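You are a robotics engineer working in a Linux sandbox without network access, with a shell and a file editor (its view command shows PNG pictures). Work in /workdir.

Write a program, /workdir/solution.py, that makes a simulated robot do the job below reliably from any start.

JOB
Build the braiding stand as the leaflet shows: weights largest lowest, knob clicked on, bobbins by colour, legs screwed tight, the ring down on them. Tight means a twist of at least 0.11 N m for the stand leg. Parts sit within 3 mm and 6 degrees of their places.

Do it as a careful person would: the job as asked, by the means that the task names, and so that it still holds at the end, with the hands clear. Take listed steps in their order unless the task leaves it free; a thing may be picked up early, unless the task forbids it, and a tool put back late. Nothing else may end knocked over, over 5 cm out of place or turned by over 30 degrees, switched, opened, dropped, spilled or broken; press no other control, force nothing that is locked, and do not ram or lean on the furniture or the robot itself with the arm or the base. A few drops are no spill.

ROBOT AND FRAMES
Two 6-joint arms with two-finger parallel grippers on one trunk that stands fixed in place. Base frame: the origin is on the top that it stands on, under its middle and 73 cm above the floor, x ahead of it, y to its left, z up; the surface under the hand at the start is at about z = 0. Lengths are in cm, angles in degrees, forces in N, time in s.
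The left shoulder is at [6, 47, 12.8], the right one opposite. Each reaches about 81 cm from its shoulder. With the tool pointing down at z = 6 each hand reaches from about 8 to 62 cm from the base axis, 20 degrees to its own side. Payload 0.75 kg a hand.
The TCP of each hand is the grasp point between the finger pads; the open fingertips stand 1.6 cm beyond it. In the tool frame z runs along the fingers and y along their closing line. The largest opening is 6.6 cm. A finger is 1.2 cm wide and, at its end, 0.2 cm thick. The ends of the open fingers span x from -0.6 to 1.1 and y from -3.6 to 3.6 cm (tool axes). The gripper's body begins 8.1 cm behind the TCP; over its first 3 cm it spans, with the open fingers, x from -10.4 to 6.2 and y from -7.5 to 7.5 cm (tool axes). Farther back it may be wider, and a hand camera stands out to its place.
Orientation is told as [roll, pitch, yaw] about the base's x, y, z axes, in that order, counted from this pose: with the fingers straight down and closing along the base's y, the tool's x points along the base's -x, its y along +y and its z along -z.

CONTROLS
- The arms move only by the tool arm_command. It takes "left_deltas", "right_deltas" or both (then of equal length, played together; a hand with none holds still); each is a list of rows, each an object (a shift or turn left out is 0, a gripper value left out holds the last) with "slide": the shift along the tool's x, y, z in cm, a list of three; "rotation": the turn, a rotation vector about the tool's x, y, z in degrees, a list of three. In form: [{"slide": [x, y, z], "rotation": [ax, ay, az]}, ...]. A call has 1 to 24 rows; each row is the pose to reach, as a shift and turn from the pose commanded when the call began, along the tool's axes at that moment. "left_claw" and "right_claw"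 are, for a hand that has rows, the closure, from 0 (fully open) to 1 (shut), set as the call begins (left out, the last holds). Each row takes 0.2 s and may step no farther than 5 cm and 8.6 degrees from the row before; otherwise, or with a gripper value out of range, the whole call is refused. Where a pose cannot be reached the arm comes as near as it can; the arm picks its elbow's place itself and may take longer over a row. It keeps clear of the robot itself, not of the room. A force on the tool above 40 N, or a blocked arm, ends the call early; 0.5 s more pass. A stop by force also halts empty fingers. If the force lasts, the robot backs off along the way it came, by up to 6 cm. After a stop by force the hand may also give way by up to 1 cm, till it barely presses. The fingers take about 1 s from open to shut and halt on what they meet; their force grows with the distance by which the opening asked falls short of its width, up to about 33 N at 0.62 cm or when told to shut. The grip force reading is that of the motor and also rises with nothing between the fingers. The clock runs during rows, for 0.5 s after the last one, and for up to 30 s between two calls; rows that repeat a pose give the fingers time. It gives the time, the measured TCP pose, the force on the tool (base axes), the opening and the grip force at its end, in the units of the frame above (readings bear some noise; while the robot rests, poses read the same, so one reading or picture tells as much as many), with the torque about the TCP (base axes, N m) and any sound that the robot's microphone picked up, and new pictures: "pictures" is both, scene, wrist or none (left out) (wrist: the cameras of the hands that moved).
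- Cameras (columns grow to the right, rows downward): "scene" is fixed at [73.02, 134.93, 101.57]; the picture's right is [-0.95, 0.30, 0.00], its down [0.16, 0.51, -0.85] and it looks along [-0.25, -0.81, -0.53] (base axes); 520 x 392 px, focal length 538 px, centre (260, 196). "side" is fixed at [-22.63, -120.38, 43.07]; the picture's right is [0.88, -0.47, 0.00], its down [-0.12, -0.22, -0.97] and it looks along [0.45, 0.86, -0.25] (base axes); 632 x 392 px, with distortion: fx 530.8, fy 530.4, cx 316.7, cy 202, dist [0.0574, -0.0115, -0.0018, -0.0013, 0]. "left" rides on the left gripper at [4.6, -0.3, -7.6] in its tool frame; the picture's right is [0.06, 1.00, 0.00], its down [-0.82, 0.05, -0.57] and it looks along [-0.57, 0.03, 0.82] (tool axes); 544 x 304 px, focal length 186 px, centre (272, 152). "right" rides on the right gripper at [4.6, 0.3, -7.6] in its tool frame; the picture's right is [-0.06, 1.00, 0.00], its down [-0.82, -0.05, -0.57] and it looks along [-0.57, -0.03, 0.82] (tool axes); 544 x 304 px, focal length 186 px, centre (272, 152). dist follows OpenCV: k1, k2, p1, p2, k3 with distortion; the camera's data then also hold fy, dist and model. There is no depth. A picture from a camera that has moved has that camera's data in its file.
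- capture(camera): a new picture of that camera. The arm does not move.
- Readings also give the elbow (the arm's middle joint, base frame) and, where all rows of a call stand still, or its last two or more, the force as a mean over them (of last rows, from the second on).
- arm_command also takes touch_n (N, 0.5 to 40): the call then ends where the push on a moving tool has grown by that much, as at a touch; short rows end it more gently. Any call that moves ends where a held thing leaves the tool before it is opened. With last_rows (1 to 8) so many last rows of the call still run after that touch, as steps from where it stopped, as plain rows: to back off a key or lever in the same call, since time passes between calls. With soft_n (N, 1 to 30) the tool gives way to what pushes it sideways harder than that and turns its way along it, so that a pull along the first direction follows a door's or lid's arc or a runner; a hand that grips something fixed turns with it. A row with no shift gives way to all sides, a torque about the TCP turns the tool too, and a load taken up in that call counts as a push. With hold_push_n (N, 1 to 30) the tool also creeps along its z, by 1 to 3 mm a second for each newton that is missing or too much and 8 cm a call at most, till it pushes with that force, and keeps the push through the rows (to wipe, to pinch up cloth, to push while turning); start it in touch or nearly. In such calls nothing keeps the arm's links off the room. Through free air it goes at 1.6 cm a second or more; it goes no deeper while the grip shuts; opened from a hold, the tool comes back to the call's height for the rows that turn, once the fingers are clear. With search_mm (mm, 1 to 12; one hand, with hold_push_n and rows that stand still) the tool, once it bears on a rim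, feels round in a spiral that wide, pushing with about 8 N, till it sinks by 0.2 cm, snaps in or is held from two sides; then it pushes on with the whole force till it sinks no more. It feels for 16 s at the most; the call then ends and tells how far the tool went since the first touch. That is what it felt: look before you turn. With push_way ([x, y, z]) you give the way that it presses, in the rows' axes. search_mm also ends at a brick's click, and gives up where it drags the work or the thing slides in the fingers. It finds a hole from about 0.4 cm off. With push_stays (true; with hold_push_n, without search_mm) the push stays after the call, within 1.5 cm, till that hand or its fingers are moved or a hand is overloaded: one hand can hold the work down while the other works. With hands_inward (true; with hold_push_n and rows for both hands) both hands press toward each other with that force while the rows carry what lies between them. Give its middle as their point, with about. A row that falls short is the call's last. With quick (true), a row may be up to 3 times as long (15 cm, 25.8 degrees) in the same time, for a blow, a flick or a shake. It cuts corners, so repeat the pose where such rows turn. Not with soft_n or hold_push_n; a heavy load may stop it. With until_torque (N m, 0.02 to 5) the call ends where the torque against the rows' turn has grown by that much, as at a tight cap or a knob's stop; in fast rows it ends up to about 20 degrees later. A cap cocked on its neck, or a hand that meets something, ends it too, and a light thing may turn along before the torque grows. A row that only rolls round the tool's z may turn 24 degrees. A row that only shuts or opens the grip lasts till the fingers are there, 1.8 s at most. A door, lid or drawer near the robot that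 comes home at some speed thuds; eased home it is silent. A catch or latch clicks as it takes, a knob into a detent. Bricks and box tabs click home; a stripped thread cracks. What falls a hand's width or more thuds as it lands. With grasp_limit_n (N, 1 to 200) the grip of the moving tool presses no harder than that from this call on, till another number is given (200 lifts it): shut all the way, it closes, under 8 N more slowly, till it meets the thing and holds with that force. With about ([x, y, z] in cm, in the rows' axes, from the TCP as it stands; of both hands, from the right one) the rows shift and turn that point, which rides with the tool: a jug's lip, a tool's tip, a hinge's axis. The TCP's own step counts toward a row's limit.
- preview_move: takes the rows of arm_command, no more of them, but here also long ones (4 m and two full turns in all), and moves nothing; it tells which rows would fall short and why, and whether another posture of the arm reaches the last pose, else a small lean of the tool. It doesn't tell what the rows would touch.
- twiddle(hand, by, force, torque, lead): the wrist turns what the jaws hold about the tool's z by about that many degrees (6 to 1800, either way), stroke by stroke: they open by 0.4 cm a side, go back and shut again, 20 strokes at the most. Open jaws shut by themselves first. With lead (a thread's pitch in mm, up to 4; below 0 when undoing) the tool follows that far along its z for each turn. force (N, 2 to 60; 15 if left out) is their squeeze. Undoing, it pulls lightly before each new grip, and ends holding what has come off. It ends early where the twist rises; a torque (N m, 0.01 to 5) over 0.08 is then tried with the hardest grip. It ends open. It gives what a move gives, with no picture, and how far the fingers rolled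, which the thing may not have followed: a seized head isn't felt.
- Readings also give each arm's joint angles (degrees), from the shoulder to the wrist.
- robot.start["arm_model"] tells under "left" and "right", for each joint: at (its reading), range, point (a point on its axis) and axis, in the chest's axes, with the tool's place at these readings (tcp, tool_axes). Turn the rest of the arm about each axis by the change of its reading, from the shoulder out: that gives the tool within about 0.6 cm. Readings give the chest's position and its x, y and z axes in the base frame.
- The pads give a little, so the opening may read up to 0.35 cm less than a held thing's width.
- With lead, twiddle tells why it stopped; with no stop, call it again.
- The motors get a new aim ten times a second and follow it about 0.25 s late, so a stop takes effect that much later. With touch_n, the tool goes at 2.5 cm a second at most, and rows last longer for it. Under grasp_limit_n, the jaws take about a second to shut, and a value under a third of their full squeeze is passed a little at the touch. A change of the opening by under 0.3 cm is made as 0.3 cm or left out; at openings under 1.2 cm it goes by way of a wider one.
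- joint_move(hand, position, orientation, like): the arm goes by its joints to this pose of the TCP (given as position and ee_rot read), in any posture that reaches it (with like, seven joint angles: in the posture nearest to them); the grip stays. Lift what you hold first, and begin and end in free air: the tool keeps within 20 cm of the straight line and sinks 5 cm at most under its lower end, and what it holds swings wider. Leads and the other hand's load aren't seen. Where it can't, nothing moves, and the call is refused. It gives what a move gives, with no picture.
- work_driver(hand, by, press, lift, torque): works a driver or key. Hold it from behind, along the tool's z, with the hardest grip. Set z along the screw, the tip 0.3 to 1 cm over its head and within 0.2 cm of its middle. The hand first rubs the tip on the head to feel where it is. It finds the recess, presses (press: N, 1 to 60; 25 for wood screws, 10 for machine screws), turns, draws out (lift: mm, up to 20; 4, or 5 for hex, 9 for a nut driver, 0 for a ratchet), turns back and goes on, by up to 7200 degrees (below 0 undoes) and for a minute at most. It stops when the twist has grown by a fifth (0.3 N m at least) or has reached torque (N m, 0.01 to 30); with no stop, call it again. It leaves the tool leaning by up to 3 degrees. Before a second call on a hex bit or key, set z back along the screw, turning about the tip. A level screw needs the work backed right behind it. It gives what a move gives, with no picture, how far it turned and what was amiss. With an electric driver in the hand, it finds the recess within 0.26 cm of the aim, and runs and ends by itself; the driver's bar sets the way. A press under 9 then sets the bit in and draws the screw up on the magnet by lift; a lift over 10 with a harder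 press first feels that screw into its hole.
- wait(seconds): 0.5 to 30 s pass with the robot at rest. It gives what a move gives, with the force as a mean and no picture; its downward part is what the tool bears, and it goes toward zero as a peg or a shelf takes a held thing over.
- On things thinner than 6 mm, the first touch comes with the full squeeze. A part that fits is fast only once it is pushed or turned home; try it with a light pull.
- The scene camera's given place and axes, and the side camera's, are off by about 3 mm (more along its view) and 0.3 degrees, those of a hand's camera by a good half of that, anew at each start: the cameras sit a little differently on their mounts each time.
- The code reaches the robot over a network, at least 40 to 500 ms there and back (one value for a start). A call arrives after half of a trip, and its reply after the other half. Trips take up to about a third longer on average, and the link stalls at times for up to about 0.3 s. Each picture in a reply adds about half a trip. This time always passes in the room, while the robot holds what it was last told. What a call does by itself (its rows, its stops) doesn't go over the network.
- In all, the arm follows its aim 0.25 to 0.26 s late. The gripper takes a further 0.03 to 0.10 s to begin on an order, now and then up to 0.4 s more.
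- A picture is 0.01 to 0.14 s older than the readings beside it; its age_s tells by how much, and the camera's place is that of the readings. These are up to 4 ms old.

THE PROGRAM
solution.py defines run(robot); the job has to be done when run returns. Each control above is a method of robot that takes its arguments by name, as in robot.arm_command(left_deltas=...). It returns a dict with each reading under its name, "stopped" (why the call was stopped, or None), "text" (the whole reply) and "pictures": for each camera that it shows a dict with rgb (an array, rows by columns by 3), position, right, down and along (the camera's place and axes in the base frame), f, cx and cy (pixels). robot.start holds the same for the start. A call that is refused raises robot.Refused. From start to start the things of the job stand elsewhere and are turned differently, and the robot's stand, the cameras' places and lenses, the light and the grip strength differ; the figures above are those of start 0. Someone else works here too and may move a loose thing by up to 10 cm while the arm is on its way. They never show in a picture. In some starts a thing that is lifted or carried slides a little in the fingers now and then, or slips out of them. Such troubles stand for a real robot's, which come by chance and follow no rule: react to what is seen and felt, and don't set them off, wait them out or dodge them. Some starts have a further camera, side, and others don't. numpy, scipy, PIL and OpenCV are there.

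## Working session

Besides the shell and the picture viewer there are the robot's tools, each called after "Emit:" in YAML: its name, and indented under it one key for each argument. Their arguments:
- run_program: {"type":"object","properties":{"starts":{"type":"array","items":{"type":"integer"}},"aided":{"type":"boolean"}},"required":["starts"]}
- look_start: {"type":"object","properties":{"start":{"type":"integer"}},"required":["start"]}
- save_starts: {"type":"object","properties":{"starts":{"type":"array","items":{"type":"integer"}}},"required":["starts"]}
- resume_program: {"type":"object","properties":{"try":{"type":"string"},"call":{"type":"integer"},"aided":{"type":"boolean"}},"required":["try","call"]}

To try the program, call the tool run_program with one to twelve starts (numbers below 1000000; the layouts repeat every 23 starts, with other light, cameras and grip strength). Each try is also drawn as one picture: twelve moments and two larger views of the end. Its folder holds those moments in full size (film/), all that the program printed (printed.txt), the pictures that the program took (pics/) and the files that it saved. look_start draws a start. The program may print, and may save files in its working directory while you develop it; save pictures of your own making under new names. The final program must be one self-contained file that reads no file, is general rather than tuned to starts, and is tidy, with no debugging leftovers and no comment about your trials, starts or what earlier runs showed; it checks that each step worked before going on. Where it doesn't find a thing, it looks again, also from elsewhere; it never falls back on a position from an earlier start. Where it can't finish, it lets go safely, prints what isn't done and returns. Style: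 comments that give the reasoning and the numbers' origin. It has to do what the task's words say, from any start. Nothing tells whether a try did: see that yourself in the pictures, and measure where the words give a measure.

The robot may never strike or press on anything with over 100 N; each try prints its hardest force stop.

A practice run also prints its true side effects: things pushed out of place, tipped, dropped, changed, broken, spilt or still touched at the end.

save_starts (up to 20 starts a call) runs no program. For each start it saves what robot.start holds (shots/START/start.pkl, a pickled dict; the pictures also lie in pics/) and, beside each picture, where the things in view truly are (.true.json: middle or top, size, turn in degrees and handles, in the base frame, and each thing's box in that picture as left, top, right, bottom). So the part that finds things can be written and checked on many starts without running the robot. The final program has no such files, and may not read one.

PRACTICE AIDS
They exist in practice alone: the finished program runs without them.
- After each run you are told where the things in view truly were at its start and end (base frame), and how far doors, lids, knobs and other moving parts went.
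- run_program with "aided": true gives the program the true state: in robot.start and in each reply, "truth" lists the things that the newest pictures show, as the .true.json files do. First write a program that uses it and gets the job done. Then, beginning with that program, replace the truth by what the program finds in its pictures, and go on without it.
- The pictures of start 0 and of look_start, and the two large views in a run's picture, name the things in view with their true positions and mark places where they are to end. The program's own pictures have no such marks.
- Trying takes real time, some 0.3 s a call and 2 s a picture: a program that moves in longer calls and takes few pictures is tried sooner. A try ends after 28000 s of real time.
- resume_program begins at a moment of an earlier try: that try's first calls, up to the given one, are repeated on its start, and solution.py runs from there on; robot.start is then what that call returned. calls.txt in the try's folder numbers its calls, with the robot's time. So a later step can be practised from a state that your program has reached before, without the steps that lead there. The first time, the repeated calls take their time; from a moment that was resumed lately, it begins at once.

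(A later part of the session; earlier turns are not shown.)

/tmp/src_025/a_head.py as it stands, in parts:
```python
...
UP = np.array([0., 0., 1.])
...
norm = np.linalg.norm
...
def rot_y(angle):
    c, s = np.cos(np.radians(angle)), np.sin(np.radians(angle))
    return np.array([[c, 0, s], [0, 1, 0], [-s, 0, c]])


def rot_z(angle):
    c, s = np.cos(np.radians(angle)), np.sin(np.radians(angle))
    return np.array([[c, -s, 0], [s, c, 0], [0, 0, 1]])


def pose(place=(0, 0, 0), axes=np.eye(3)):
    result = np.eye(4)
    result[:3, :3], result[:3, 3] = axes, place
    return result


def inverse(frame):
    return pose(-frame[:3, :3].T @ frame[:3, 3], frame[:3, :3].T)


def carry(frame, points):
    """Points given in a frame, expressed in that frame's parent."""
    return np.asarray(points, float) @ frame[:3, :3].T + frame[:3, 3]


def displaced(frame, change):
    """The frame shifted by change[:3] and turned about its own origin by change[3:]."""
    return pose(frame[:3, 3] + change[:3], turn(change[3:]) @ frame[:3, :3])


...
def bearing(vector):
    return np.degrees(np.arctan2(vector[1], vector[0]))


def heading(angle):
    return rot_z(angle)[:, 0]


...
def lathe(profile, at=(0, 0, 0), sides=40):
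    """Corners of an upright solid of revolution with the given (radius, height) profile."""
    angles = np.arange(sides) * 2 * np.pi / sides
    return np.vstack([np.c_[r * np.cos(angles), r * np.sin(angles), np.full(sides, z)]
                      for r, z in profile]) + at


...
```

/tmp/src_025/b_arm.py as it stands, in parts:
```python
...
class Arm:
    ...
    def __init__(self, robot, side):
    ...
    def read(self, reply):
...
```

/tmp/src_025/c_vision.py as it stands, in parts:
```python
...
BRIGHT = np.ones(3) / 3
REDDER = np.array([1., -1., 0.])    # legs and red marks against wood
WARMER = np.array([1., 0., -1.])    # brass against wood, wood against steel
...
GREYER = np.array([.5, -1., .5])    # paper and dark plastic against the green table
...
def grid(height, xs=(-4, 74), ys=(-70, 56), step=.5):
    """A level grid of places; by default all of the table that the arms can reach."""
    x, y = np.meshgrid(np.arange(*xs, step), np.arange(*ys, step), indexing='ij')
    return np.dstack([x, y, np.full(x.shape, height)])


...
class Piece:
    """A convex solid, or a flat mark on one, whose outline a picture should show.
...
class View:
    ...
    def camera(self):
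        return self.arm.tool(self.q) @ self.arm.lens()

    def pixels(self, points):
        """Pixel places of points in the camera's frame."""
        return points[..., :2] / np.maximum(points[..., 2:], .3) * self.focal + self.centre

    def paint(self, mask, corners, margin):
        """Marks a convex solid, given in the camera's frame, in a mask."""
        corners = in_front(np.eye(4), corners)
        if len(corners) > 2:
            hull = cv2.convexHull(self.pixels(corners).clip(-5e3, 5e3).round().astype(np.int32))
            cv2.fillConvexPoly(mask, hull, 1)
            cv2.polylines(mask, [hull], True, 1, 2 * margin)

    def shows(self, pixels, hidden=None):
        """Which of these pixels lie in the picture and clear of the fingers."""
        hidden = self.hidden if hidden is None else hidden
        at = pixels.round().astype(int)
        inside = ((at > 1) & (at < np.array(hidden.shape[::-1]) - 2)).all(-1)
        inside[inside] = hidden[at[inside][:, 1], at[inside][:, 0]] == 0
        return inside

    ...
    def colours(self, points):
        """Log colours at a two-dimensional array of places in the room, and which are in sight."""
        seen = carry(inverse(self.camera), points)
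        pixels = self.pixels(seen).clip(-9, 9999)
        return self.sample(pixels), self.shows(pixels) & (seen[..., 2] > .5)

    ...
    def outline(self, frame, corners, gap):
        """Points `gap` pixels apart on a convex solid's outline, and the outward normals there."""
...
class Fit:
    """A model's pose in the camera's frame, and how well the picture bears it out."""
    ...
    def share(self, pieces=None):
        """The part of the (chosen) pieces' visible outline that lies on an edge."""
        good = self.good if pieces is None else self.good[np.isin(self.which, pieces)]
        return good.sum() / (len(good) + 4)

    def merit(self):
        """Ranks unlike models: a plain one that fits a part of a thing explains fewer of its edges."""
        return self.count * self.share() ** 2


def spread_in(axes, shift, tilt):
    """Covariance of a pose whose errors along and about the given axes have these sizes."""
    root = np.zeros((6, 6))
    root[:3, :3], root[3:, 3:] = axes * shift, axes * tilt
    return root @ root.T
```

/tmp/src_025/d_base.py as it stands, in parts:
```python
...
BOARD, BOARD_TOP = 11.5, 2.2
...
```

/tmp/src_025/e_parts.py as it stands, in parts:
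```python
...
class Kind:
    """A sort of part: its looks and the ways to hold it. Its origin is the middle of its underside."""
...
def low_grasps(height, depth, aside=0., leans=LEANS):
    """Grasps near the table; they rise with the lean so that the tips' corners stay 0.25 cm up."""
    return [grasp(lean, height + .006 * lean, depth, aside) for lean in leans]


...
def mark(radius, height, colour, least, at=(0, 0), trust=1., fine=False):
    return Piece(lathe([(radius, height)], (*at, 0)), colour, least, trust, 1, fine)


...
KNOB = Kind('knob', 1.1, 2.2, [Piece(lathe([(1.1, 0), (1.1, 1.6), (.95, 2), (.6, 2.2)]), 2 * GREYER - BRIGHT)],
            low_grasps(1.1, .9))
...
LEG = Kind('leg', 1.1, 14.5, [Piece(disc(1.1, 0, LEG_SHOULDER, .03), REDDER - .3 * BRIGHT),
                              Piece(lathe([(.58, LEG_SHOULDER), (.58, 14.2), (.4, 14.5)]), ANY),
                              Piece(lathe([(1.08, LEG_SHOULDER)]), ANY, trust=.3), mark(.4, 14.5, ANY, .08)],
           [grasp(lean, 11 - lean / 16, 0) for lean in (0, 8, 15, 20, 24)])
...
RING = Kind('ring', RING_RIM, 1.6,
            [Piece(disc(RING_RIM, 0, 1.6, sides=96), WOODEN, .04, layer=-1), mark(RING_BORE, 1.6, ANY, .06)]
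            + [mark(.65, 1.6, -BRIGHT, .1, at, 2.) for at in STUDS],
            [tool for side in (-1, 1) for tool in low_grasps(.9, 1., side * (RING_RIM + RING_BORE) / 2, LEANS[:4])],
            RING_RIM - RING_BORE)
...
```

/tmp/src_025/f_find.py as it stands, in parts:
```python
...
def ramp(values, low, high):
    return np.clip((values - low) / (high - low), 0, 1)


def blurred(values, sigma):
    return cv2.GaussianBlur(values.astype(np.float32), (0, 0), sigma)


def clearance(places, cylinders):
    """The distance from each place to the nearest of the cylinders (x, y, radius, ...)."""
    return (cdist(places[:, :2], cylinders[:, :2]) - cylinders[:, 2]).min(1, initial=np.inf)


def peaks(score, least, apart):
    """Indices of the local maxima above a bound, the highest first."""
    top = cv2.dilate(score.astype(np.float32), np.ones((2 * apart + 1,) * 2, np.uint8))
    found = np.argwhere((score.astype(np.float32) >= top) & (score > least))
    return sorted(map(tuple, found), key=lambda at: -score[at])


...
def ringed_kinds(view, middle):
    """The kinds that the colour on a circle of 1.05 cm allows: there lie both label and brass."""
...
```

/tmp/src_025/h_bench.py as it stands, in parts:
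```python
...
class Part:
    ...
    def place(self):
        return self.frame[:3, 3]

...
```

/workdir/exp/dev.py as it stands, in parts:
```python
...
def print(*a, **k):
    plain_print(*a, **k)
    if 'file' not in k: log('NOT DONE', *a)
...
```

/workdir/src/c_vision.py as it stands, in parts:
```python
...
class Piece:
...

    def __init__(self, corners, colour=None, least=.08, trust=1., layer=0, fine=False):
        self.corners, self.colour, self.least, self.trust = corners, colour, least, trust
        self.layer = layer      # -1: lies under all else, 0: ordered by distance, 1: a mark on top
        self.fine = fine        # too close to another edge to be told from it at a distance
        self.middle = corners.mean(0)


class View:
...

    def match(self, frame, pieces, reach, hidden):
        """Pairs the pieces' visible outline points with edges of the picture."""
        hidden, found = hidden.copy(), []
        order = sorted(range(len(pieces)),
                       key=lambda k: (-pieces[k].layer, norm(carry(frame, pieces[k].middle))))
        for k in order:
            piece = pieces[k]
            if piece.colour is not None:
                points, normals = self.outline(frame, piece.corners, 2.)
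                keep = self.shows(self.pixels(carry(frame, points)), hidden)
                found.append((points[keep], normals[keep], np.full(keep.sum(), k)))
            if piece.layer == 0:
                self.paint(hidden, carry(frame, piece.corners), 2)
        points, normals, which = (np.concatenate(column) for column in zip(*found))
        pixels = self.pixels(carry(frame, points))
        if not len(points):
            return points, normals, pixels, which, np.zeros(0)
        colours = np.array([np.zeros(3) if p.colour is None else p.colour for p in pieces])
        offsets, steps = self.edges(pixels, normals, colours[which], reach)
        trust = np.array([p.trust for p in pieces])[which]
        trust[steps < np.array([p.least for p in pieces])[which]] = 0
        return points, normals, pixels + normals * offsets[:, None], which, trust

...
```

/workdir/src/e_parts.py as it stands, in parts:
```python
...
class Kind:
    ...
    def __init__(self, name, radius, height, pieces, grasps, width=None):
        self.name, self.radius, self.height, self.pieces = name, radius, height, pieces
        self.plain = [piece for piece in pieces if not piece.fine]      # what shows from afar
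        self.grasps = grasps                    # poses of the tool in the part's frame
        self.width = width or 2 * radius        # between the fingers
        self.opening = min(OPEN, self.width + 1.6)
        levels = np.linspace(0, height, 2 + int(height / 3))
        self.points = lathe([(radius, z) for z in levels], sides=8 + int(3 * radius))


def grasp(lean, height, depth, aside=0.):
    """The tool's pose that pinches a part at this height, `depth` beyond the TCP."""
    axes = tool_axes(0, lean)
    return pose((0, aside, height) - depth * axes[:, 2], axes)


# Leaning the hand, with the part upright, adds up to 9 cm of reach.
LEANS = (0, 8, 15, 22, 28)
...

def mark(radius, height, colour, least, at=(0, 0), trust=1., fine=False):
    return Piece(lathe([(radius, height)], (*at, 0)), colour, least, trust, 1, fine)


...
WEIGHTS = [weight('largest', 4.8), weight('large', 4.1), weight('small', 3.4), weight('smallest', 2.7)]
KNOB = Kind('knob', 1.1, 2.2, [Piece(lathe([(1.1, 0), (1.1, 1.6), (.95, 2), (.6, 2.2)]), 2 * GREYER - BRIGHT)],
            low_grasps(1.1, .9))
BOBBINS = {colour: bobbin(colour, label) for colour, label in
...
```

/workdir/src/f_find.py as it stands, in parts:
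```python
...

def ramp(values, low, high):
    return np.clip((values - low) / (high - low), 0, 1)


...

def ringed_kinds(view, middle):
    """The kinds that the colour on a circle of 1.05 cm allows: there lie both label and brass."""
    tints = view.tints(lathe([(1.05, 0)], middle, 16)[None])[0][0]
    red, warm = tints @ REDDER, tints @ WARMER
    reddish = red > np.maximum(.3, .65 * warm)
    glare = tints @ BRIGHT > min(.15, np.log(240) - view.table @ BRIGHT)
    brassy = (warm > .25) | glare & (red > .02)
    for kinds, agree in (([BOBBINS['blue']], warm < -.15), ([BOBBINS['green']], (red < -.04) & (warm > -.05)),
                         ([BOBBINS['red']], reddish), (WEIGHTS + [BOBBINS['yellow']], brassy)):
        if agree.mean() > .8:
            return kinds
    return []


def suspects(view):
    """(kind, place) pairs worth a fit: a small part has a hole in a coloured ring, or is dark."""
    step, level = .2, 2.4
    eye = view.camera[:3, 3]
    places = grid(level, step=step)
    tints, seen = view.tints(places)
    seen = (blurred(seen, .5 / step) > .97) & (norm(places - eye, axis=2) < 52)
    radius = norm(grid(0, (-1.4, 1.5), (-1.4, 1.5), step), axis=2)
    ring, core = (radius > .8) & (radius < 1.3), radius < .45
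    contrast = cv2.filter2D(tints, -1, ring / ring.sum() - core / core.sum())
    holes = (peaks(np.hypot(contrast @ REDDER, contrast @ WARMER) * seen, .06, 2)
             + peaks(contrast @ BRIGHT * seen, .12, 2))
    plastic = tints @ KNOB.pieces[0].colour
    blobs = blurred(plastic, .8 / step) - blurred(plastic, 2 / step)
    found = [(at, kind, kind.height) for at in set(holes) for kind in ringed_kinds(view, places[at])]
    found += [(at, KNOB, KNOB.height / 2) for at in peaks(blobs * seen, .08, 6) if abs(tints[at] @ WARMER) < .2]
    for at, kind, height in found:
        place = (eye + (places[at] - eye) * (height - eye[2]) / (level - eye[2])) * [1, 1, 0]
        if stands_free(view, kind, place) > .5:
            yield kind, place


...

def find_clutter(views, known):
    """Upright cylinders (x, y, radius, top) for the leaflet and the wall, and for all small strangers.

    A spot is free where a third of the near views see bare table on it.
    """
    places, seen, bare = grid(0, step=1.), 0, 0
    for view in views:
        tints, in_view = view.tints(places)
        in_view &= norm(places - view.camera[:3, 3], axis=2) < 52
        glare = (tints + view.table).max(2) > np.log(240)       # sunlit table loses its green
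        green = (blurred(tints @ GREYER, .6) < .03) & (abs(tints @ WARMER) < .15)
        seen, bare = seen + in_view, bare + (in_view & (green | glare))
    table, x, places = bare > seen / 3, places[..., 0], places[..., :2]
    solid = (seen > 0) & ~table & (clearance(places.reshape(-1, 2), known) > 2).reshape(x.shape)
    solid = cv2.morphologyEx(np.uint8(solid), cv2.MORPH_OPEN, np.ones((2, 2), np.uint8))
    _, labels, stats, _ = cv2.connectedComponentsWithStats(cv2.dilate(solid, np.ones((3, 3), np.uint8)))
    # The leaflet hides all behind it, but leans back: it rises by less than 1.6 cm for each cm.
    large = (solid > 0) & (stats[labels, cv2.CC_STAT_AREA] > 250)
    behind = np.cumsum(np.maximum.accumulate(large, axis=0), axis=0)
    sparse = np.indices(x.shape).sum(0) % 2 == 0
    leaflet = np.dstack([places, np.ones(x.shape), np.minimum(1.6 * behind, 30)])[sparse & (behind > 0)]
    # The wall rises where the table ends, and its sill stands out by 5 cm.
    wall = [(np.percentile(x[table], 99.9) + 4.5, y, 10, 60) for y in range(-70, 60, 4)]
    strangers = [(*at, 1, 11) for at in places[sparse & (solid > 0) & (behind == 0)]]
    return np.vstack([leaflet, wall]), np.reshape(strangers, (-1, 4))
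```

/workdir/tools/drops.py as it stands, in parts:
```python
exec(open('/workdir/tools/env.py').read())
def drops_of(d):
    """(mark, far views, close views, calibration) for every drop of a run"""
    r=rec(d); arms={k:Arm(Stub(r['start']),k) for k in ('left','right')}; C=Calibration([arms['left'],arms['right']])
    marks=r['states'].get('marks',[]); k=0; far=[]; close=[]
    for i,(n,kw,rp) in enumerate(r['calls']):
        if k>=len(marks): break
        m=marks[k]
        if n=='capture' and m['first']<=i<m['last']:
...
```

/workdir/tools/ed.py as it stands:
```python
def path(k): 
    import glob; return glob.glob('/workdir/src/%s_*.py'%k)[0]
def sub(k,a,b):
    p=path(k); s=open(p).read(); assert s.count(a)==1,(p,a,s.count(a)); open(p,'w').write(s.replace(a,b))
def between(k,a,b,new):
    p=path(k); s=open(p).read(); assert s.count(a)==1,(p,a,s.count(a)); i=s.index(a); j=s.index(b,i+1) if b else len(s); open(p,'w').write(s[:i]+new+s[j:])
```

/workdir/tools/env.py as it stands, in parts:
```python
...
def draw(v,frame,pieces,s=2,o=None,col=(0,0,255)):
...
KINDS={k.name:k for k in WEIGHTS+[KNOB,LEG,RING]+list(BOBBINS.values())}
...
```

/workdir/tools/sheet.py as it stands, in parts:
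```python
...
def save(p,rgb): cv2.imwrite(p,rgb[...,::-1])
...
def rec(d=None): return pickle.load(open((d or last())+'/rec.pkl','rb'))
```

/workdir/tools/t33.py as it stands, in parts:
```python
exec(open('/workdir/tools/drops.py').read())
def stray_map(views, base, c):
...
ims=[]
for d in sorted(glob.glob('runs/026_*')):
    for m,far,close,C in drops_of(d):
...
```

View /workdir/view/a.png

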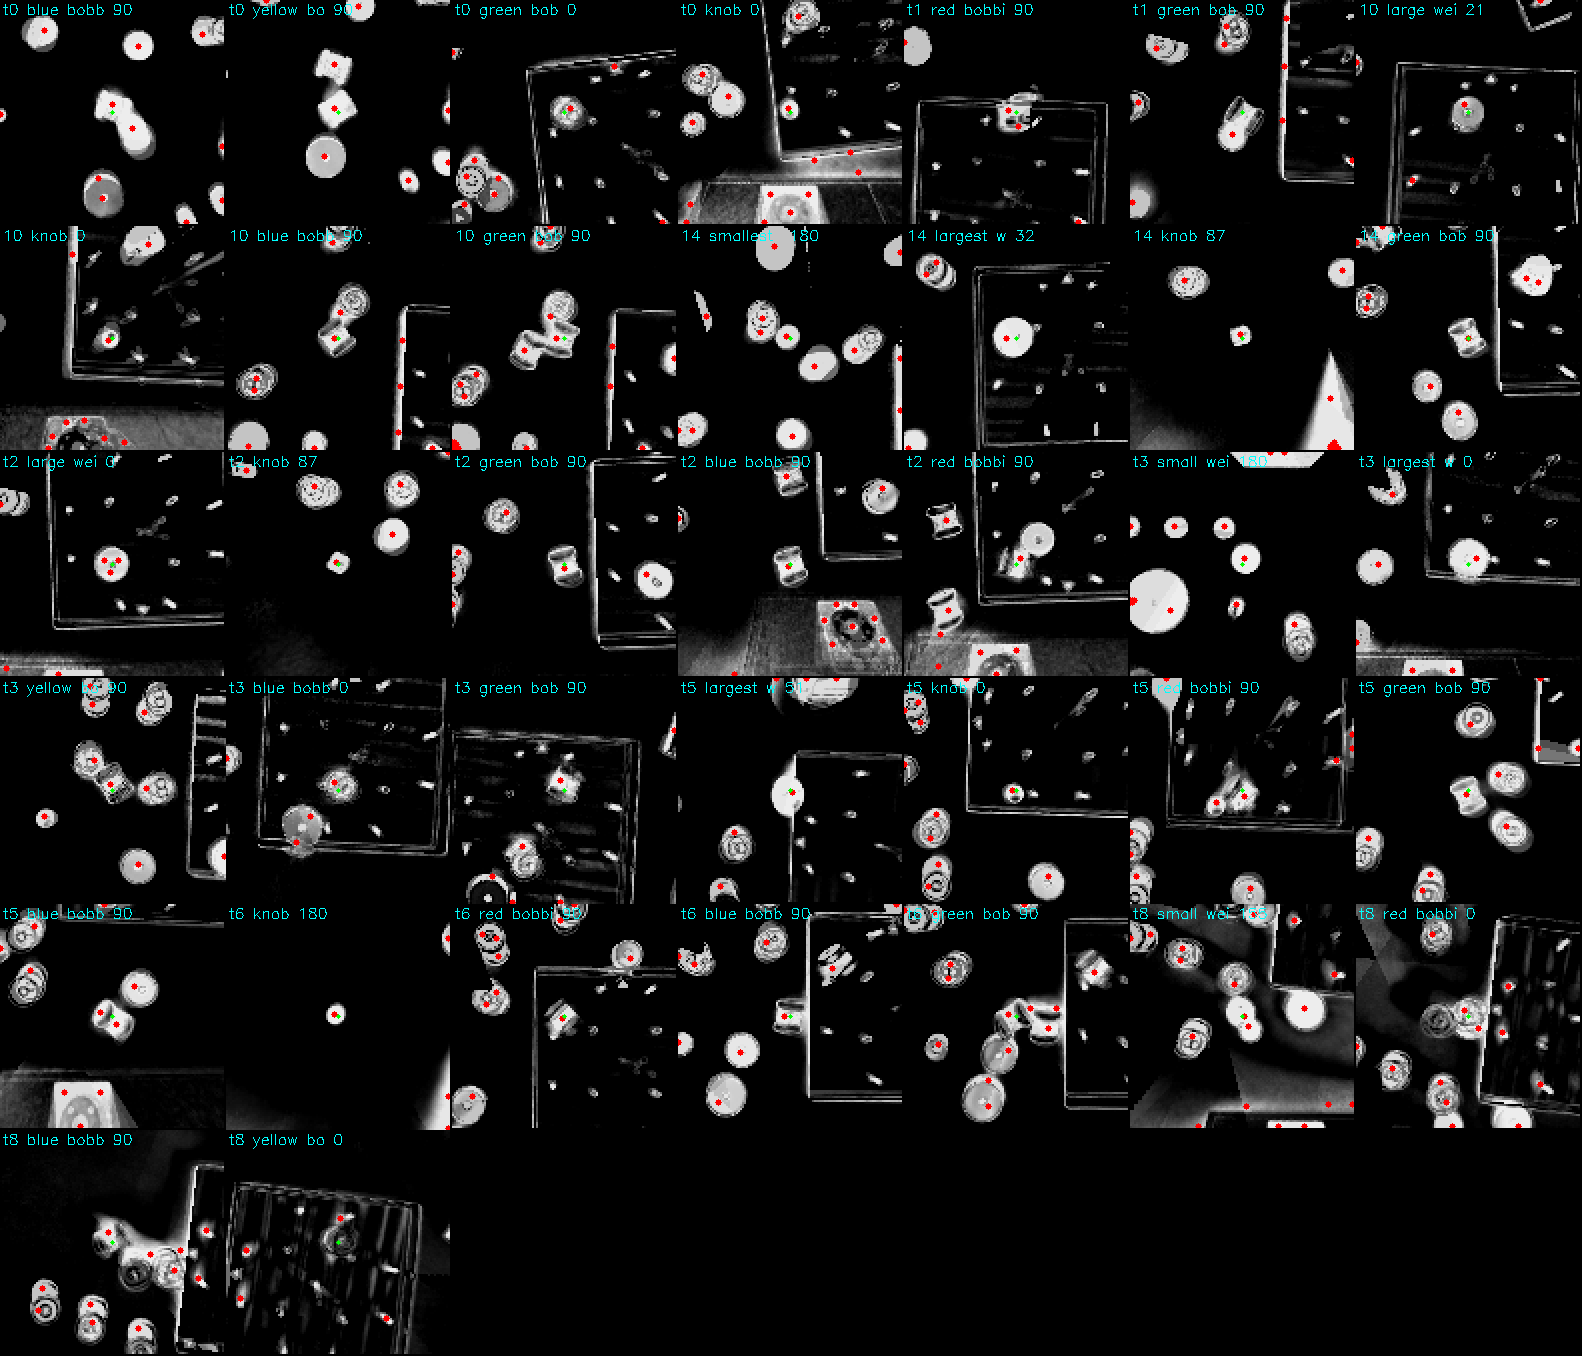

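```bash
cd /workdir && cat > /tmp/e.py <<'EOF'
exec(open('/workdir/tools/ed.py').read())
sub('c', '''    def __init__(self, corners, colour=None, least=.08, trust=1., layer=0, fine=False):
        self.corners, self.colour, self.least, self.trust = corners, colour, least, trust
        self.layer = layer      # -1: lies under all else, 0: ordered by distance, 1: a mark on top
        self.fine = fine        # too close to another edge to be told from it at a distance
''', '''    def __init__(self, corners, colour=None, least=.08, trust=1., layer=0, fine=False, facing=0):
        self.corners, self.colour, self.least, self.trust = corners, colour, least, trust
        self.layer = layer      # -1: lies under all else, 0: ordered by distance, 1: a mark on top
        self.fine = fine        # too close to another edge to be told from it at a distance
        self.facing = facing    # a mark shows only from above (1) or from below (-1)
''')
between('c', '    def match(self', '        pixels = self.pixels(carry(frame, points))\n        if not len', '''    def visible(self, frame, pieces, hidden):
        """The pieces' outline points that are in sight, their normals, and the piece of each."""
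        hidden, found = hidden.copy(), []
        for k in sorted(range(len(pieces)), key=lambda k: (-pieces[k].layer, norm(carry(frame, pieces[k].middle)))):
            piece, ray = pieces[k], carry(frame, pieces[k].middle)
            turned_away = piece.facing and piece.facing * frame[:3, 2] @ ray > -.25 * norm(ray)
            if piece.colour is not None and not turned_away:
                points, normals = self.outline(frame, piece.corners, 2.)
                keep = self.shows(self.pixels(carry(frame, points)), hidden)
                found.append((points[keep], normals[keep], np.full(keep.sum(), k)))
            if piece.layer == 0:
                self.paint(hidden, carry(frame, piece.corners), 2)
        return (np.concatenate(column) for column in zip(*found))

    @cached_property
    def creases(self):
        """For each of eight directions, from 0 to 1, how plainly an edge crosses it at each pixel."""
        right, down = (cv2.Sobel(self.log, -1, *order) / 8 for order in ((1, 0), (0, 1)))
        slopes = np.array([norm(right * x + down * y, axis=2) for x, y, _ in map(heading, np.arange(8) * 22.5)])
        return ramp(slopes - np.roll(slopes, 4, axis=0), 0, .15) * (self.hidden == 0)

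    def sweep(self, frame, pieces, reach):
        """Slides a model across the picture by up to `reach` cm; gives the best score and its pose."""
        points, normals, _ = self.visible(frame, pieces, self.hidden)
        scale = self.focal / max(frame[2, 3], 5)
        steps = np.arange(-int(reach * scale), reach * scale, dtype=int)
        shifts = np.stack(np.meshgrid(steps, steps), -1).reshape(-1, 1, 2)
        at = (self.pixels(carry(frame, points)).round().astype(int) + shifts).clip(0, np.array(self.hidden.shape[::-1]) - 1)
        ways = np.round(bearing(normals.T) / 22.5).astype(int) % 8
        scores = (self.creases[ways, at[..., 1], at[..., 0]] - .3).sum(1)
        return scores.max(), displaced(frame, np.r_[shifts[scores.argmax(), 0] / scale, np.zeros(4)])

    def match(self, frame, pieces, reach, hidden):
        """Pairs the pieces' visible outline points with edges of the picture."""
        points, normals, which = self.visible(frame, pieces, hidden)
''')
sub('e', '''def mark(radius, height, colour, least, at=(0, 0), trust=1., fine=False):
    return Piece(lathe([(radius, height)], (*at, 0)), colour, least, trust, 1, fine)''', '''def mark(radius, height, colour, least, at=(0, 0), trust=1., fine=False):
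    return Piece(lathe([(radius, height)], (*at, 0)), colour, least, trust, 1, fine, 1 if height else -1)''')
sub('e', '''KNOB = Kind('knob', 1.1, 2.2, [Piece(lathe([(1.1, 0), (1.1, 1.6), (.95, 2), (.6, 2.2)]), 2 * GREYER - BRIGHT)],
            low_grasps(1.1, .9))''', '''KNOB = Kind('knob', 1.1, 2.2, [Piece(lathe([(1.1, 0), (1.1, 1.6), (.95, 2), (.6, 2.2)]), 2 * GREYER - BRIGHT),
                               mark(.42, 0, -BRIGHT, .1)], low_grasps(1.1, .9))''')
sub('f', 'def find_clutter(', '''def support(base, places):
    """The height of the table or the board under these places."""
    return BOARD_TOP * (abs(carry(inverse(base), places))[..., :2].max(-1) < BOARD)


def strays(views, base, known):
    """Places, clear of the known cylinders, where something looks like neither table nor board."""
    places, votes, count = grid(1.4, step=.3), 0, 0
    places[..., 2] += support(base, places)
    scales = np.c_[REDDER / .15, WARMER / .25, BRIGHT / .6]     # how much shade and grain change each
    for view in views:
        tints, seen = view.tints(places)
        seen &= norm(places - view.camera[:3, 3], axis=2) < 45
        board = tints[seen & (places[..., 2] > BOARD_TOP)]
        odd = norm(tints @ scales, axis=2)
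        if len(board) > 200:
            odd = np.minimum(odd, norm((tints - np.median(board, axis=0)) @ scales, axis=2))
        votes, count = votes + seen * ramp(odd, .6, 1.2), count + seen
    found = []
    for at in peaks(blurred(votes / (count + .3), 1.7), .35, 3):
        if clearance(places[at][None], np.vstack([known] + [(*place[:2], 1, 0) for place in found]))[0] > .2:
            found.append(places[at])
    return found


def fit_through(views, pieces, frame, shift, tilt):
    """Fits a model in one view after the other, each going on from what the earlier ones showed."""
    spread, fits = spread_in(np.eye(3), shift, tilt), []
    for view in views:
        back = inverse(view.camera)
        axes = np.kron(np.eye(2), back[:3, :3])
        fits.append(view.fit(pieces, back @ frame, axes @ spread @ axes.T, (3, 2, 2)))
        # Even when calibrated, two views disagree by about 0.15 cm.
        frame, spread = view.camera @ fits[-1].frame, axes.T @ fits[-1].spread @ axes + spread_in(np.eye(3), (.15, .15, .03), .1)
    return Fit(frame, spread, np.concatenate([fit.which for fit in fits]), np.concatenate([fit.good for fit in fits]))


def fit_fallen(views, kind, place, floor):
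    """The best fit, in the room's frame, of a part that lies in any way near a place; or None."""
    views = [view for view in views if view.colours(lathe([(1.5, 0)], place, 8)[None])[1].all()]
    views = sorted(views, key=lambda view: norm(view.camera[:3, 3] - place))[:3]
    if not views:
        return None
    back, starts = inverse(views[0].camera), []
    pieces = kind.pieces if norm(carry(back, place)) < 24 else kind.plain
    for tilt in np.arange(0, 181 if kind is KNOB else 91, 22.5):
        for yaw in np.linspace(0, 360, 1 + int(17 * heading(tilt)[1]), endpoint=False):
            frame = kind.resting((*place[:2], floor), rot_z(yaw) @ rot_y(tilt))
            score, frame = views[0].sweep(back @ frame, pieces, 1.8)
            starts.append((score, tilt % 90 == 0, views[0].camera @ frame))
    best = []
    # A part mostly rests on an end or on its side; if it is propped up, its height is open as well.
    for rests, shift, tilt, odds in ((True, (.5, .5, .12), (1.5, 1.5, 10), 1), (False, (.5, .5, 1), 12, .85)):
        for _, _, frame in sorted((s for s in starts if s[1] or not rests), key=lambda s: -s[0])[:5]:
            fit = fit_through(views[:1] + views[::-1], pieces, kind.resting((*kind.middle(frame)[:2], floor), frame[:3, :3]), shift, tilt)
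            best.append((fit.merit() * odds, fit))
    return max(best, key=lambda item: item[0])[1]


def find_clutter(''')
sub('e', '''sides=8 + int(3 * radius))
''', '''sides=8 + int(3 * radius))

    def middle(self, frame):
        return carry(frame, self.height / 2 * UP)

    def resting(self, place, axes):
        """The frame of such a part with these axes, whose middle is over a place that it rests on."""
        rise = self.height / 2 * abs(axes[2, 2]) + self.radius * norm(axes[:2, 2])
        return pose(place + rise * UP - self.height / 2 * axes[:, 2], axes)
''')
EOF
python3 /tmp/e.py && cat > tools/t34.py <<'EOF'
exec(open('/workdir/tools/drops.py').read())
ims=[]; which=sys.argv[1]
for d in sorted(glob.glob('runs/026_*')):
    for m,far,close,C in drops_of(d):
        if m['centre'] is None or not close or which not in m['kind']: continue
        t=[t for v in far+close for t in v.truth or [] if norm(np.array(t['centre'])-m['centre'])<.6]
        tilt=t[-1].get('tilt',0) if t else -1; c=np.array(t[-1]['centre']) if t else m['centre']
        if not(tilt or m['centre'][2]>2): continue
        k=KINDS[m['kind']]; t0=time.time()
        S=[p for p in strays(far,C.base,np.zeros((0,4))) if norm((p-c)[:2])<3]
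        F=[fit_fallen(far,k,p,support(C.base,p)) for p in S]; F=[f for f in F if f]
        if not F: print(d[-2:],k.name,'none',len(S)); continue
        f=max(F,key=Fit.merit); mid=k.middle(f.frame)
        g=fit_fallen(close[:1]+far,k,mid,support(C.base,mid)); T=lambda f:np.degrees(np.arccos(np.clip(f.frame[2,2],-1,1)))
        print('%s %-14s tilt %3d far %.2f %3.0f'%(d[-2:],k.name,tilt,f.share(),T(f)),mid-c,' close %.2f %3.0f'%(g.share(),T(g)),k.middle(g.frame)-c,'%.1fs'%(time.time()-t0))
        v=close[0]; o=draw(v,inverse(v.camera)@g.frame,k.pieces,4); u=v.pixels(carry(inverse(v.camera),c))*4
        o=cv2.getRectSubPix(o,(224,224),(float(u[0]),float(u[1]))); cv2.putText(o,'%s %s'%(d[-2:],tilt),(2,14),0,.5,(255,255,255)); ims.append(o)
save('view/a.png',tile(ims,7))
EOF
python3 tools/t34.py ' ' ; python3 tools/t34.py knob
```

```text
t0 blue bobbin    tilt  90 far 0.80   1 [2.09 2.42 0.11]  close 0.51   1 [2.22 2.62 0.06] 1.8s
t0 yellow bobbin  tilt  90 far 0.76  88 [-0.56 -0.24  0.11]  close 0.76  90 [-0.64 -0.22 -0.05] 1.4s
t0 green bobbin   tilt   0 far 0.84   1 [-0.21  0.13  0.06]  close 0.98   2 [-0.17  0.19 -0.02] 1.5s
t1 red bobbin     tilt  90 far 0.55  26 [ 0.72 -2.04  1.6 ]  close 0.51  88 [ 0.15 -0.5   0.15] 1.0s
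t1 green bobbin none 0
10 large weight   tilt  21 far 0.93   3 [ 0.05 -0.03 -0.7 ]  close 0.96   3 [-0.04 -0.21 -0.58] 1.1s
10 blue bobbin    tilt  90 far 0.75  91 [-0.13 -0.25 -0.03]  close 0.74  91 [-0.22 -0.27 -0.09] 1.5s
10 green bobbin   tilt  90 far 0.71  91 [-0.24 -0.39  0.07]  close 0.77  91 [-0.2  -0.39 -0.03] 1.3s
14 smallest weight tilt 180 far 0.93   0 [-0.38 -0.27  0.01]  close 0.97   3 [-0.28 -0.33 -0.1 ] 0.9s
14 largest weight tilt  32 far 0.87  32 [-0.29 -0.33  0.15]  close 0.88  32 [-0.3  -0.32  0.12] 1.1s
14 green bobbin   tilt  90 far 0.68  91 [-0.35 -0.34  0.04]  close 0.83  92 [-0.22 -0.22 -0.23] 1.4s
t2 large weight   tilt   0 far 0.87   1 [-0.12 -0.07  0.01]  close 0.91   2 [-0.    0.1  -0.16] 1.8s
t2 green bobbin   tilt  90 far 0.76  91 [-0.23 -0.03  0.1 ]  close 0.83  91 [-0.2  -0.03 -0.05] 1.3s
t2 blue bobbin    tilt  90 far 0.86  92 [-0.13 -0.09 -0.03]  close 0.91  91 [-0.12 -0.02 -0.16] 1.3s
t2 red bobbin     tilt  90 far 0.53   5 [-0.46 -0.21 -0.83]  close 0.38   0 [-0.1  -0.57  0.12] 1.4s
t3 small weight   tilt 180 far 0.97   1 [-0.74  0.39 -0.05]  close 0.97   2 [-0.61  0.39 -0.24] 1.0s
t3 largest weight tilt   0 far 0.98   1 [-0.8   0.15 -0.23]  close 0.99   2 [-0.77  0.13 -0.34] 1.1s
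t3 yellow bobbin  tilt  90 far 0.75  90 [-0.86  0.07  0.06]  close 0.76  92 [-0.72  0.06 -0.02] 1.4s
t3 blue bobbin    tilt   0 far 0.85   1 [-0.8   0.15 -0.09]  close 0.96   1 [-0.76  0.13 -0.12] 1.8s
t3 green bobbin   tilt  90 far 0.57   4 [-0.59 -0.33 -0.84]  close 0.58  90 [-0.76 -0.08 -0.12] 1.3s
t5 largest weight tilt  51 far 0.92  51 [ 0.48 -0.38  0.23]  close 0.96  50 [ 0.43 -0.34  0.2 ] 1.1s
t5 red bobbin     tilt  90 far 0.68  91 [ 0.36 -0.2  -0.02]  close 0.57  89 [ 0.32 -0.15  0.09] 1.2s
t5 green bobbin   tilt  90 far 0.83  90 [ 0.47 -0.19  0.01]  close 0.80  94 [ 0.61 -0.06 -0.66] 1.2s
t5 blue bobbin    tilt  90 far 0.81  91 [ 0.28 -0.13 -0.11]  close 0.82  90 [ 0.38 -0.15 -0.12] 1.5s
t6 red bobbin     tilt  90 far 0.45   0 [ 0.41 -1.33  0.15]  close 0.55  90 [ 0.16 -0.19 -0.43] 1.1s
t6 blue bobbin    tilt  90 far 0.72  90 [-0.05 -0.34  0.03]  close 0.71  90 [ 0.01 -0.28 -0.05] 1.1s
t6 green bobbin   tilt  90 far 0.72  90 [0.63 3.57 0.08]  close 0.54  90 [0.61 3.44 0.11] 1.2s
t8 small weight   tilt 155 far 0.86   1 [-0.68 -0.29 -0.37]  close 0.88   1 [-0.73 -0.24 -0.25] 1.1s
t8 red bobbin     tilt   0 far 0.87  15 [-0.78  0.1   0.22]  close 0.98   5 [-0.44 -0.05 -0.1 ] 2.0s
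t8 blue bobbin    tilt  90 far 0.65  91 [-0.58 -0.14  0.04]  close 0.76  91 [-0.66 -0.16 -0.01] 1.1s
t8 yellow bobbin  tilt   0 far 0.84   1 [-0.21  0.01 -0.03]  close 0.95   1 [-0.27 -0.17 -0.14] 1.6s
t0 knob           tilt   0 far 0.97   1 [-0.33 -0.11 -0.01]  close 0.97   1 [-0.33 -0.07 -0.05] 1.1s
10 knob           tilt   0 far 0.95   1 [ 0.05 -0.31 -0.1 ]  close 0.97   0 [-0.   -0.17 -0.13] 1.1s
14 knob           tilt  87 far 0.95  90 [-0.34 -0.18 -0.01]  close 0.97  89 [-0.38 -0.15  0.08] 1.1s
t2 knob           tilt  87 far 0.94  90 [-0.12 -0.08  0.01]  close 0.97  89 [-0.11  0.04 -0.01] 0.9s
t5 knob           tilt   0 far 0.93   1 [ 0.41 -0.26 -0.05]  close 0.96   1 [ 0.38 -0.22 -0.06] 1.0s
t6 knob           tilt 180 far 0.97 180 [-0.32 -0.38  0.  ]  close 0.98 179 [-0.35 -0.32  0.04] 1.0s
```

```bash
cd /workdir && cat > /tmp/e.py <<'EOF'
exec(open('/workdir/tools/ed.py').read())
sub('f', '''def ringed_kinds(view, middle):
    """The kinds that the colour on a circle of 1.05 cm allows: there lie both label and brass."""
    tints = view.tints(lathe([(1.05, 0)], middle, 16)[None])[0][0]
''', '''def kinds_by_colour(view, points):
    """The kinds of weight or bobbin that the colour at these points allows."""
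    tints = view.tints(points[None])[0][0]
''')
sub('f', '''    found = [(at, kind, kind.height) for at in set(holes) for kind in ringed_kinds(view, places[at])]''',
 '''    found = [(at, kind, kind.height) for at in set(holes) for kind in kinds_by_colour(view, LABEL + places[at])]''')
sub('f', '''def ramp(values''', '''LABEL = lathe([(1.05, 0)], sides=16)     # around a part's hole; there lie both label and brass


def ramp(values''')
sub('f', '''def fit_fallen(views''', '''def has_its_colour(view, kind, frame):
    """Whether the end or the side that faces the camera has this kind's colour."""
    if kind in (KNOB, LEG, RING):
        return True
    eye = carry(inverse(frame), view.camera[:3, 3])
    side = lathe([(kind.radius - .1, kind.height * level) for level in (.4, .5, .6)])
    side = side[side[:, :2] @ eye[:2] > .7 * kind.radius * norm(eye[:2])]
    return kind in kinds_by_colour(view, carry(frame, LABEL + kind.height * UP if eye[2] > .6 * norm(eye) else side))


def fit_fallen(views''')
sub('f', '''    pieces = kind.pieces if norm(carry(back, place)) < 24 else kind.plain
''', '''    pieces = kind.pieces
''')
sub('f', '''            starts.append((score, tilt % 90 == 0, views[0].camera @ frame))''', '''            if has_its_colour(views[0], kind, views[0].camera @ frame):
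                starts.append((score, tilt % 90 == 0, views[0].camera @ frame))''')
sub('f', '''    return max(best, key=lambda item: item[0])[1]''', '''    return max(best, key=lambda item: item[0])[1] if best else None''')
sub('f', '12, .85)', '12, .92)')
sub('f', '''    found = []
    for at in peaks(blurred(votes / (count + .3), 1.7), .35, 3):
        if clearance(places[at][None], np.vstack([known] + [(*place[:2], 1, 0) for place in found]))[0] > .2:
            found.append(places[at])
''', '''    odd, found = votes / (count + .3), []
    odd[odd > 0] *= clearance(places[odd > 0], known) > .4
    for at in peaks(blurred(odd, 1.7), .33, 3):
        if all(norm(places[at] - place) > 1.2 for place in found):
            found.append(places[at])
''')
EOF
python3 /tmp/e.py; sed -i 's/S=\[p for p in strays(far,C.base,np.zeros((0,4)))/known=np.array([(*f[:2,3],KINDS[n].radius,0) for n,f,w in m["loose"] if w>.7 and norm(f[:2,3]-c[:2])>2]); S=[p for p in strays(far,C.base,known)/' tools/t34.py; python3 tools/t34.py ' '
```

```text
t0 blue bobbin    tilt  90 far 0.84  92 [-0.71 -0.03 -0.04]  close 0.82  91 [-0.69  0.07 -0.13] 2.0s
t0 yellow bobbin  tilt  90 far 0.81  91 [-0.58 -0.19 -0.01]  close 0.72  91 [-0.61 -0.23 -0.08] 1.8s
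t0 green bobbin   tilt   0 far 0.92   1 [-0.21  0.12  0.09]  close 0.99   2 [-0.17  0.19 -0.02] 1.7s
t1 red bobbin     tilt  90 far 0.58  89 [-0.09 -1.01  0.14]  close 0.73  95 [ 0.13 -0.24 -0.78] 1.6s
t1 green bobbin   tilt  90 far 0.86  93 [ 0.29  0.14 -0.08]  close 0.80  91 [ 0.21  0.15 -0.03] 1.8s
10 large weight   tilt  21 far 0.96  15 [ 0.09 -0.07 -0.56]  close 0.96   3 [-0.04 -0.21 -0.58] 1.5s
10 blue bobbin    tilt  90 far 0.81  91 [-0.16 -0.25 -0.1 ]  close 0.77  90 [-0.24 -0.29 -0.09] 1.7s
10 green bobbin   tilt  90 far 0.86  13 [-3.7  -0.84 -0.19]  close 0.94   2 [-4.24 -0.54 -0.03] 1.9s
14 smallest weight tilt 180 far 0.96  16 [-0.51  0.   -0.36]  close 0.96   3 [-0.28 -0.33 -0.09] 1.0s
14 largest weight tilt  32 far 0.87  32 [-0.29 -0.33  0.15]  close 0.88  32 [-0.3  -0.32  0.12] 1.2s
14 green bobbin   tilt  90 far 0.81  91 [-0.28 -0.22 -0.1 ]  close 0.83  92 [-0.22 -0.22 -0.23] 1.7s
t2 large weight   tilt   0 far 0.87   1 [-0.12 -0.07  0.01]  close 0.91   2 [-0.    0.1  -0.16] 2.4s
t2 green bobbin   tilt  90 far 0.85  93 [-0.03 -0.03 -0.48]  close 0.82  91 [-0.2  -0.03 -0.05] 1.7s
t2 blue bobbin    tilt  90 far 0.89  91 [-0.15 -0.1  -0.06]  close 0.92  91 [-0.12 -0.02 -0.16] 1.8s
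t2 red bobbin     tilt  90 far 0.54  94 [-0.05 -0.   -0.21]  close 0.38  54 [-0.56 -1.1   1.55] 1.6s
t3 small weight   tilt 180 far 0.97   1 [-0.74  0.39 -0.05]  close 0.97   2 [-0.61  0.39 -0.24] 1.2s
t3 largest weight tilt   0 far 0.98   1 [-0.8   0.15 -0.23]  close 0.99   2 [-0.77  0.13 -0.34] 1.3s
t3 yellow bobbin  tilt  90 far 0.78  91 [-0.75  0.1  -0.01]  close 0.76  91 [-0.77  0.05 -0.07] 1.7s
t3 blue bobbin    tilt   0 far 0.91   1 [-0.81  0.12 -0.  ]  close 0.96   1 [-0.76  0.13 -0.12] 2.3s
t3 green bobbin   tilt  90 far 0.72  92 [-0.9   0.01 -0.09]  close 0.55  91 [-0.74 -0.1  -0.09] 1.7s
t5 largest weight tilt  51 far 0.92  51 [ 0.48 -0.38  0.23]  close 0.96  50 [ 0.43 -0.34  0.2 ] 1.1s
t5 red bobbin     tilt  90 far 0.67  90 [ 0.33 -0.18 -0.  ]  close 0.57  90 [ 0.35 -0.15 -0.02] 1.8s
t5 green bobbin   tilt  90 far 0.90  93 [ 0.56 -0.09 -0.81]  close 0.80  94 [ 0.6  -0.06 -0.65] 1.7s
t5 blue bobbin    tilt  90 far 0.80  90 [ 0.28 -0.13 -0.12]  close 0.81  90 [ 0.39 -0.15 -0.12] 2.0s
t6 red bobbin     tilt  90 far 0.57  94 [ 0.01 -0.18 -0.14]  close 0.55  90 [ 0.15 -0.19 -0.4 ] 1.8s
t6 blue bobbin    tilt  90 far 0.74  93 [ 0.01 -0.31 -0.61]  close 0.72  90 [ 0.02 -0.28 -0.04] 1.8s
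t6 green bobbin   tilt  90 far 0.78  96 [-0.05 -0.26  0.11]  close 0.79  91 [-0.02 -0.28 -0.06] 1.5s
t8 small weight   tilt 155 far 0.89   9 [-0.65 -0.3  -0.08]  close 0.93   9 [-0.7  -0.26  0.04] 1.7s
t8 red bobbin     tilt   0 far 0.92  13 [-0.46  0.2  -0.17]  close 0.97  13 [-0.34  0.16 -0.09] 2.1s
t8 blue bobbin    tilt  90 far 0.71  91 [-0.55 -0.16 -0.01]  close 0.76  91 [-0.65 -0.16 -0.03] 1.8s
t8 yellow bobbin  tilt   0 far 0.90   8 [-0.07  0.05 -0.32]  close 0.94   1 [-0.27 -0.16 -0.13] 2.7s
```

View /workdir/view/a.png

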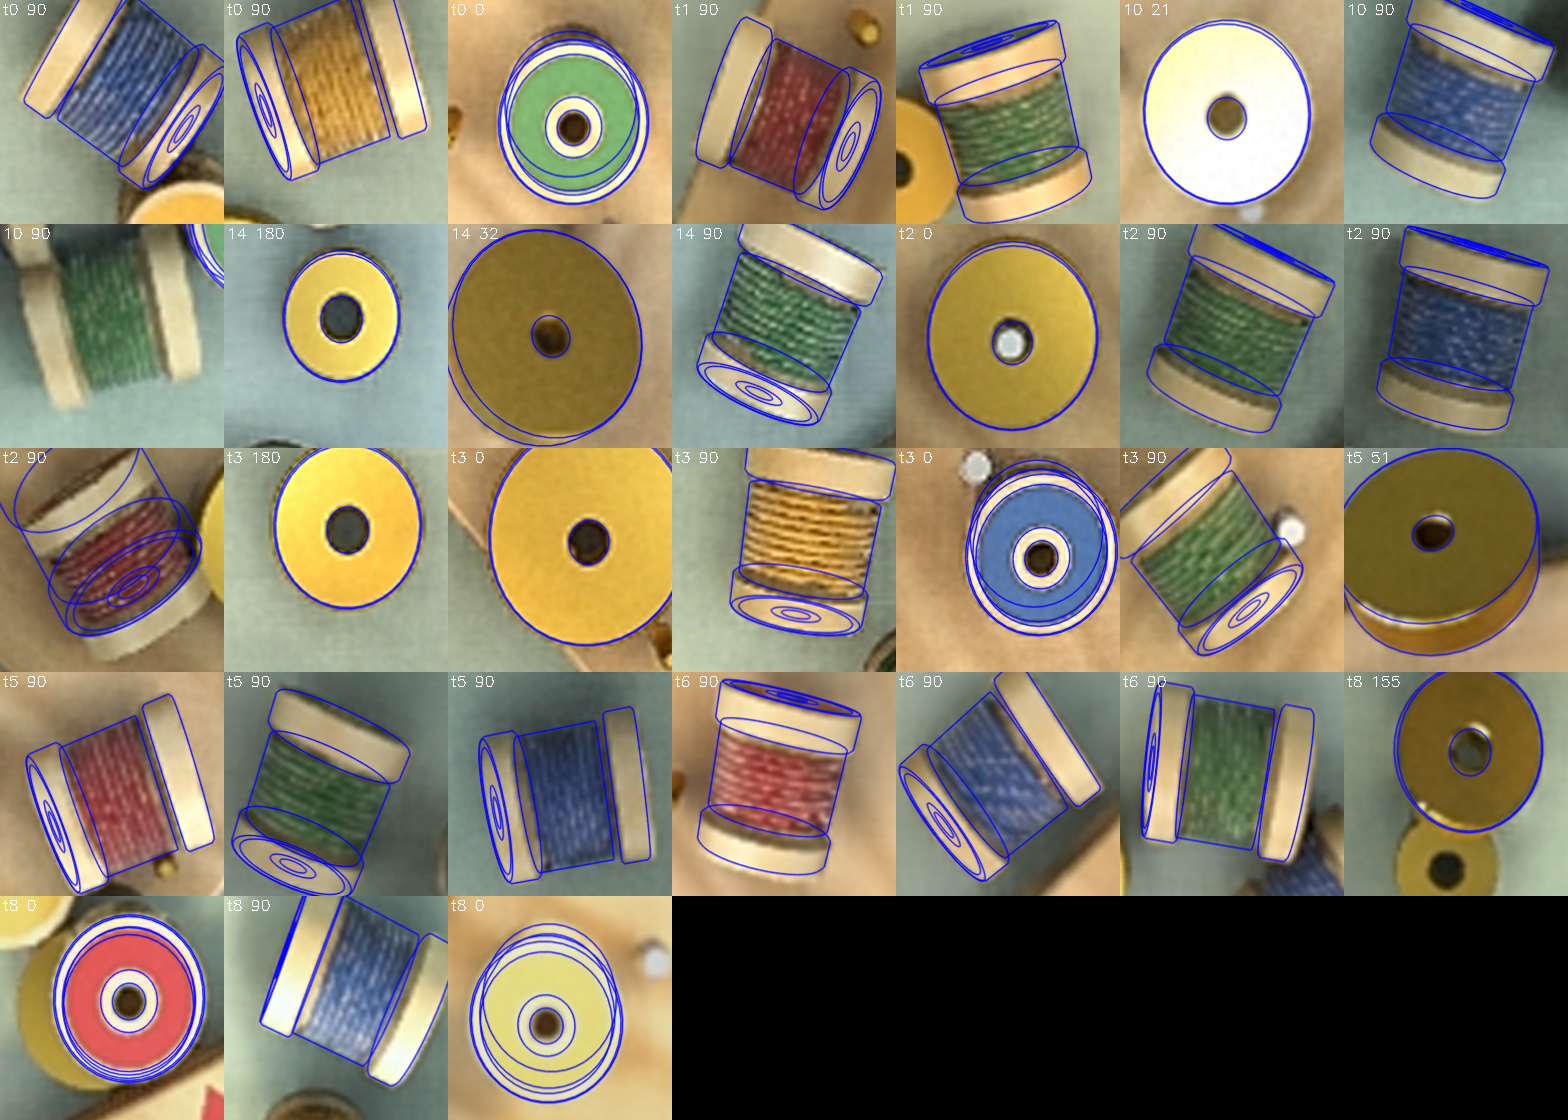

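```bash
cd /workdir && grep -h " push" runs/025_*/log.txt | tr '\n' ';'; echo; sed -n '/DROP small weight/,$p' runs/026_start16/log.txt | grep -v -E "poise|sink|base " | tail -22 | cut -c1-200; python3 - <<'EOF'
exec(open('/workdir/tools/env.py').read())
r=rec('runs/026_start16')
for i,(n,kw,rp) in list(enumerate(r['calls']))[186:]:
    if 'right_position' in rp: print(i,n,rp['right_position'],rp['right_joint angles'],rp['right_contact_force'], len(kw.get('right_deltas',[])))
EOF
```

```text
 799  push 0.62 ; 811  push -0.02 ; 932  push 0.03 ; 923  push 0.05 ; 838  push 0.03 ;1096  push -0.05 ;1058  push 0.11 ; 983  push -0.12 ; 835  push 0.11 ;
 174   close largest weight 0.40 74 [ 33.96 -34.1   -0.22]
 174   close yellow bobbin 0.36 73 [ 40.85 -33.32  -0.05]
 174   close yellow bobbin 0.33 71 [ 39.03 -33.88   0.03]
 174   close yellow bobbin 0.27 53 [ 40.75 -32.77  -0.01]
 174   close yellow bobbin 0.27 50 [ 42.04 -31.04  -0.07]
 185  grip 2.80 [-0.12  0.    0.26  0.    1.59 -0.  ]
 186   route 0.0 1
 189   route 0.1 1
 192   route 0.0 1
 194   route 0.0 1
 196   route 0.0 1
 198   route 0.5 2
 200   route 0.0 1
 202   route 0.0 1
 204 DROP yellow bobbin 0.83 [32.46  4.01  5.44] [33.1  3.9  4. ]
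 204   route 0.2 2
 205   route 0.1 1
 205 NOT DONE Not done: row 7 steps farther than a row can; nothing moved
 205 NOT DONE Not mounted: largest weight, large weight, small weight, smallest weight, knob, yellow bobbin, yellow bobbin, red bobbin, red bobbin, green bobbin, green bobbin, blue bobbin, blue bobbin
 205   route 0.2 2
 205 DONE
 205 real 228 cpu 29
186 arm_command [32.53, 3.75, 5.13] [62.7, 45.1, 0.0, 54.1, -0.8, 74.5, -3.7] [-5.0, -9.5, -0.4] 19
187 arm_command [26.64, 8.54, 9.18] [69.6, 48.2, 0.0, 40.7, 0.0, 82.8, -2.7] [-4.6, -11.9, -1.6] 5
188 arm_command [26.69, 10.12, 14.04] [70.1, 57.8, 0.0, 12.9, 0.0, 98.2, -2.7] [0.5, 1.1, -3.1] 7
189 arm_command [26.67, 10.09, 14.1] [70.1, 57.8, 0.0, 12.9, 0.0, 98.2, -2.7] [0.3, 1.1, -2.2] 7
190 arm_command [26.65, 10.11, 14.22] [70.1, 57.7, 0.0, 12.8, 0.1, 98.2, -2.7] [0.1, 0.5, -2.3] 5
192 arm_command [26.63, 10.19, 14.69] [70.1, 57.6, 0.0, 12.2, 0.1, 98.2, -2.7] [-0.7, -0.9, -2.1] 14
194 arm_command [26.58, 10.28, 14.75] [70.2, 57.6, 0.0, 12.1, 0.1, 98.2, -2.3] [0.5, 0.8, 0.4] 21
196 arm_command [25.88, 10.48, 13.44] [70.5, 57.8, 0.0, 14.1, 1.4, 97.3, -3.3] [-0.3, 1.3, -2.4] 8
198 arm_command [24.95, 10.93, 12.24] [71.7, 57.8, 0.0, 16.5, 0.5, 95.6, -3.2] [1.0, 3.0, -2.0] 24
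199 arm_command [25.95, 10.6, 13.63] [70.7, 58.1, 0.0, 13.3, 0.5, 97.4, -3.2] [-1.0, -2.6, 0.6] 9
200 arm_command [25.9, 10.51, 13.32] [70.7, 58.4, 0.0, 13.1, 0.6, 97.7, -3.1] [-1.8, -2.5, 0.4] 0
202 arm_command [25.65, 10.61, 13.34] [71.0, 58.5, 0.0, 13.0, 0.6, 97.7, -2.9] [-2.2, -2.5, 0.2] 0
204 arm_command [25.81, 10.6, 13.4] [70.9, 58.5, 0.0, 12.8, 0.5, 97.7, -3.0] [-0.8, -0.6, 0.7] 0
```

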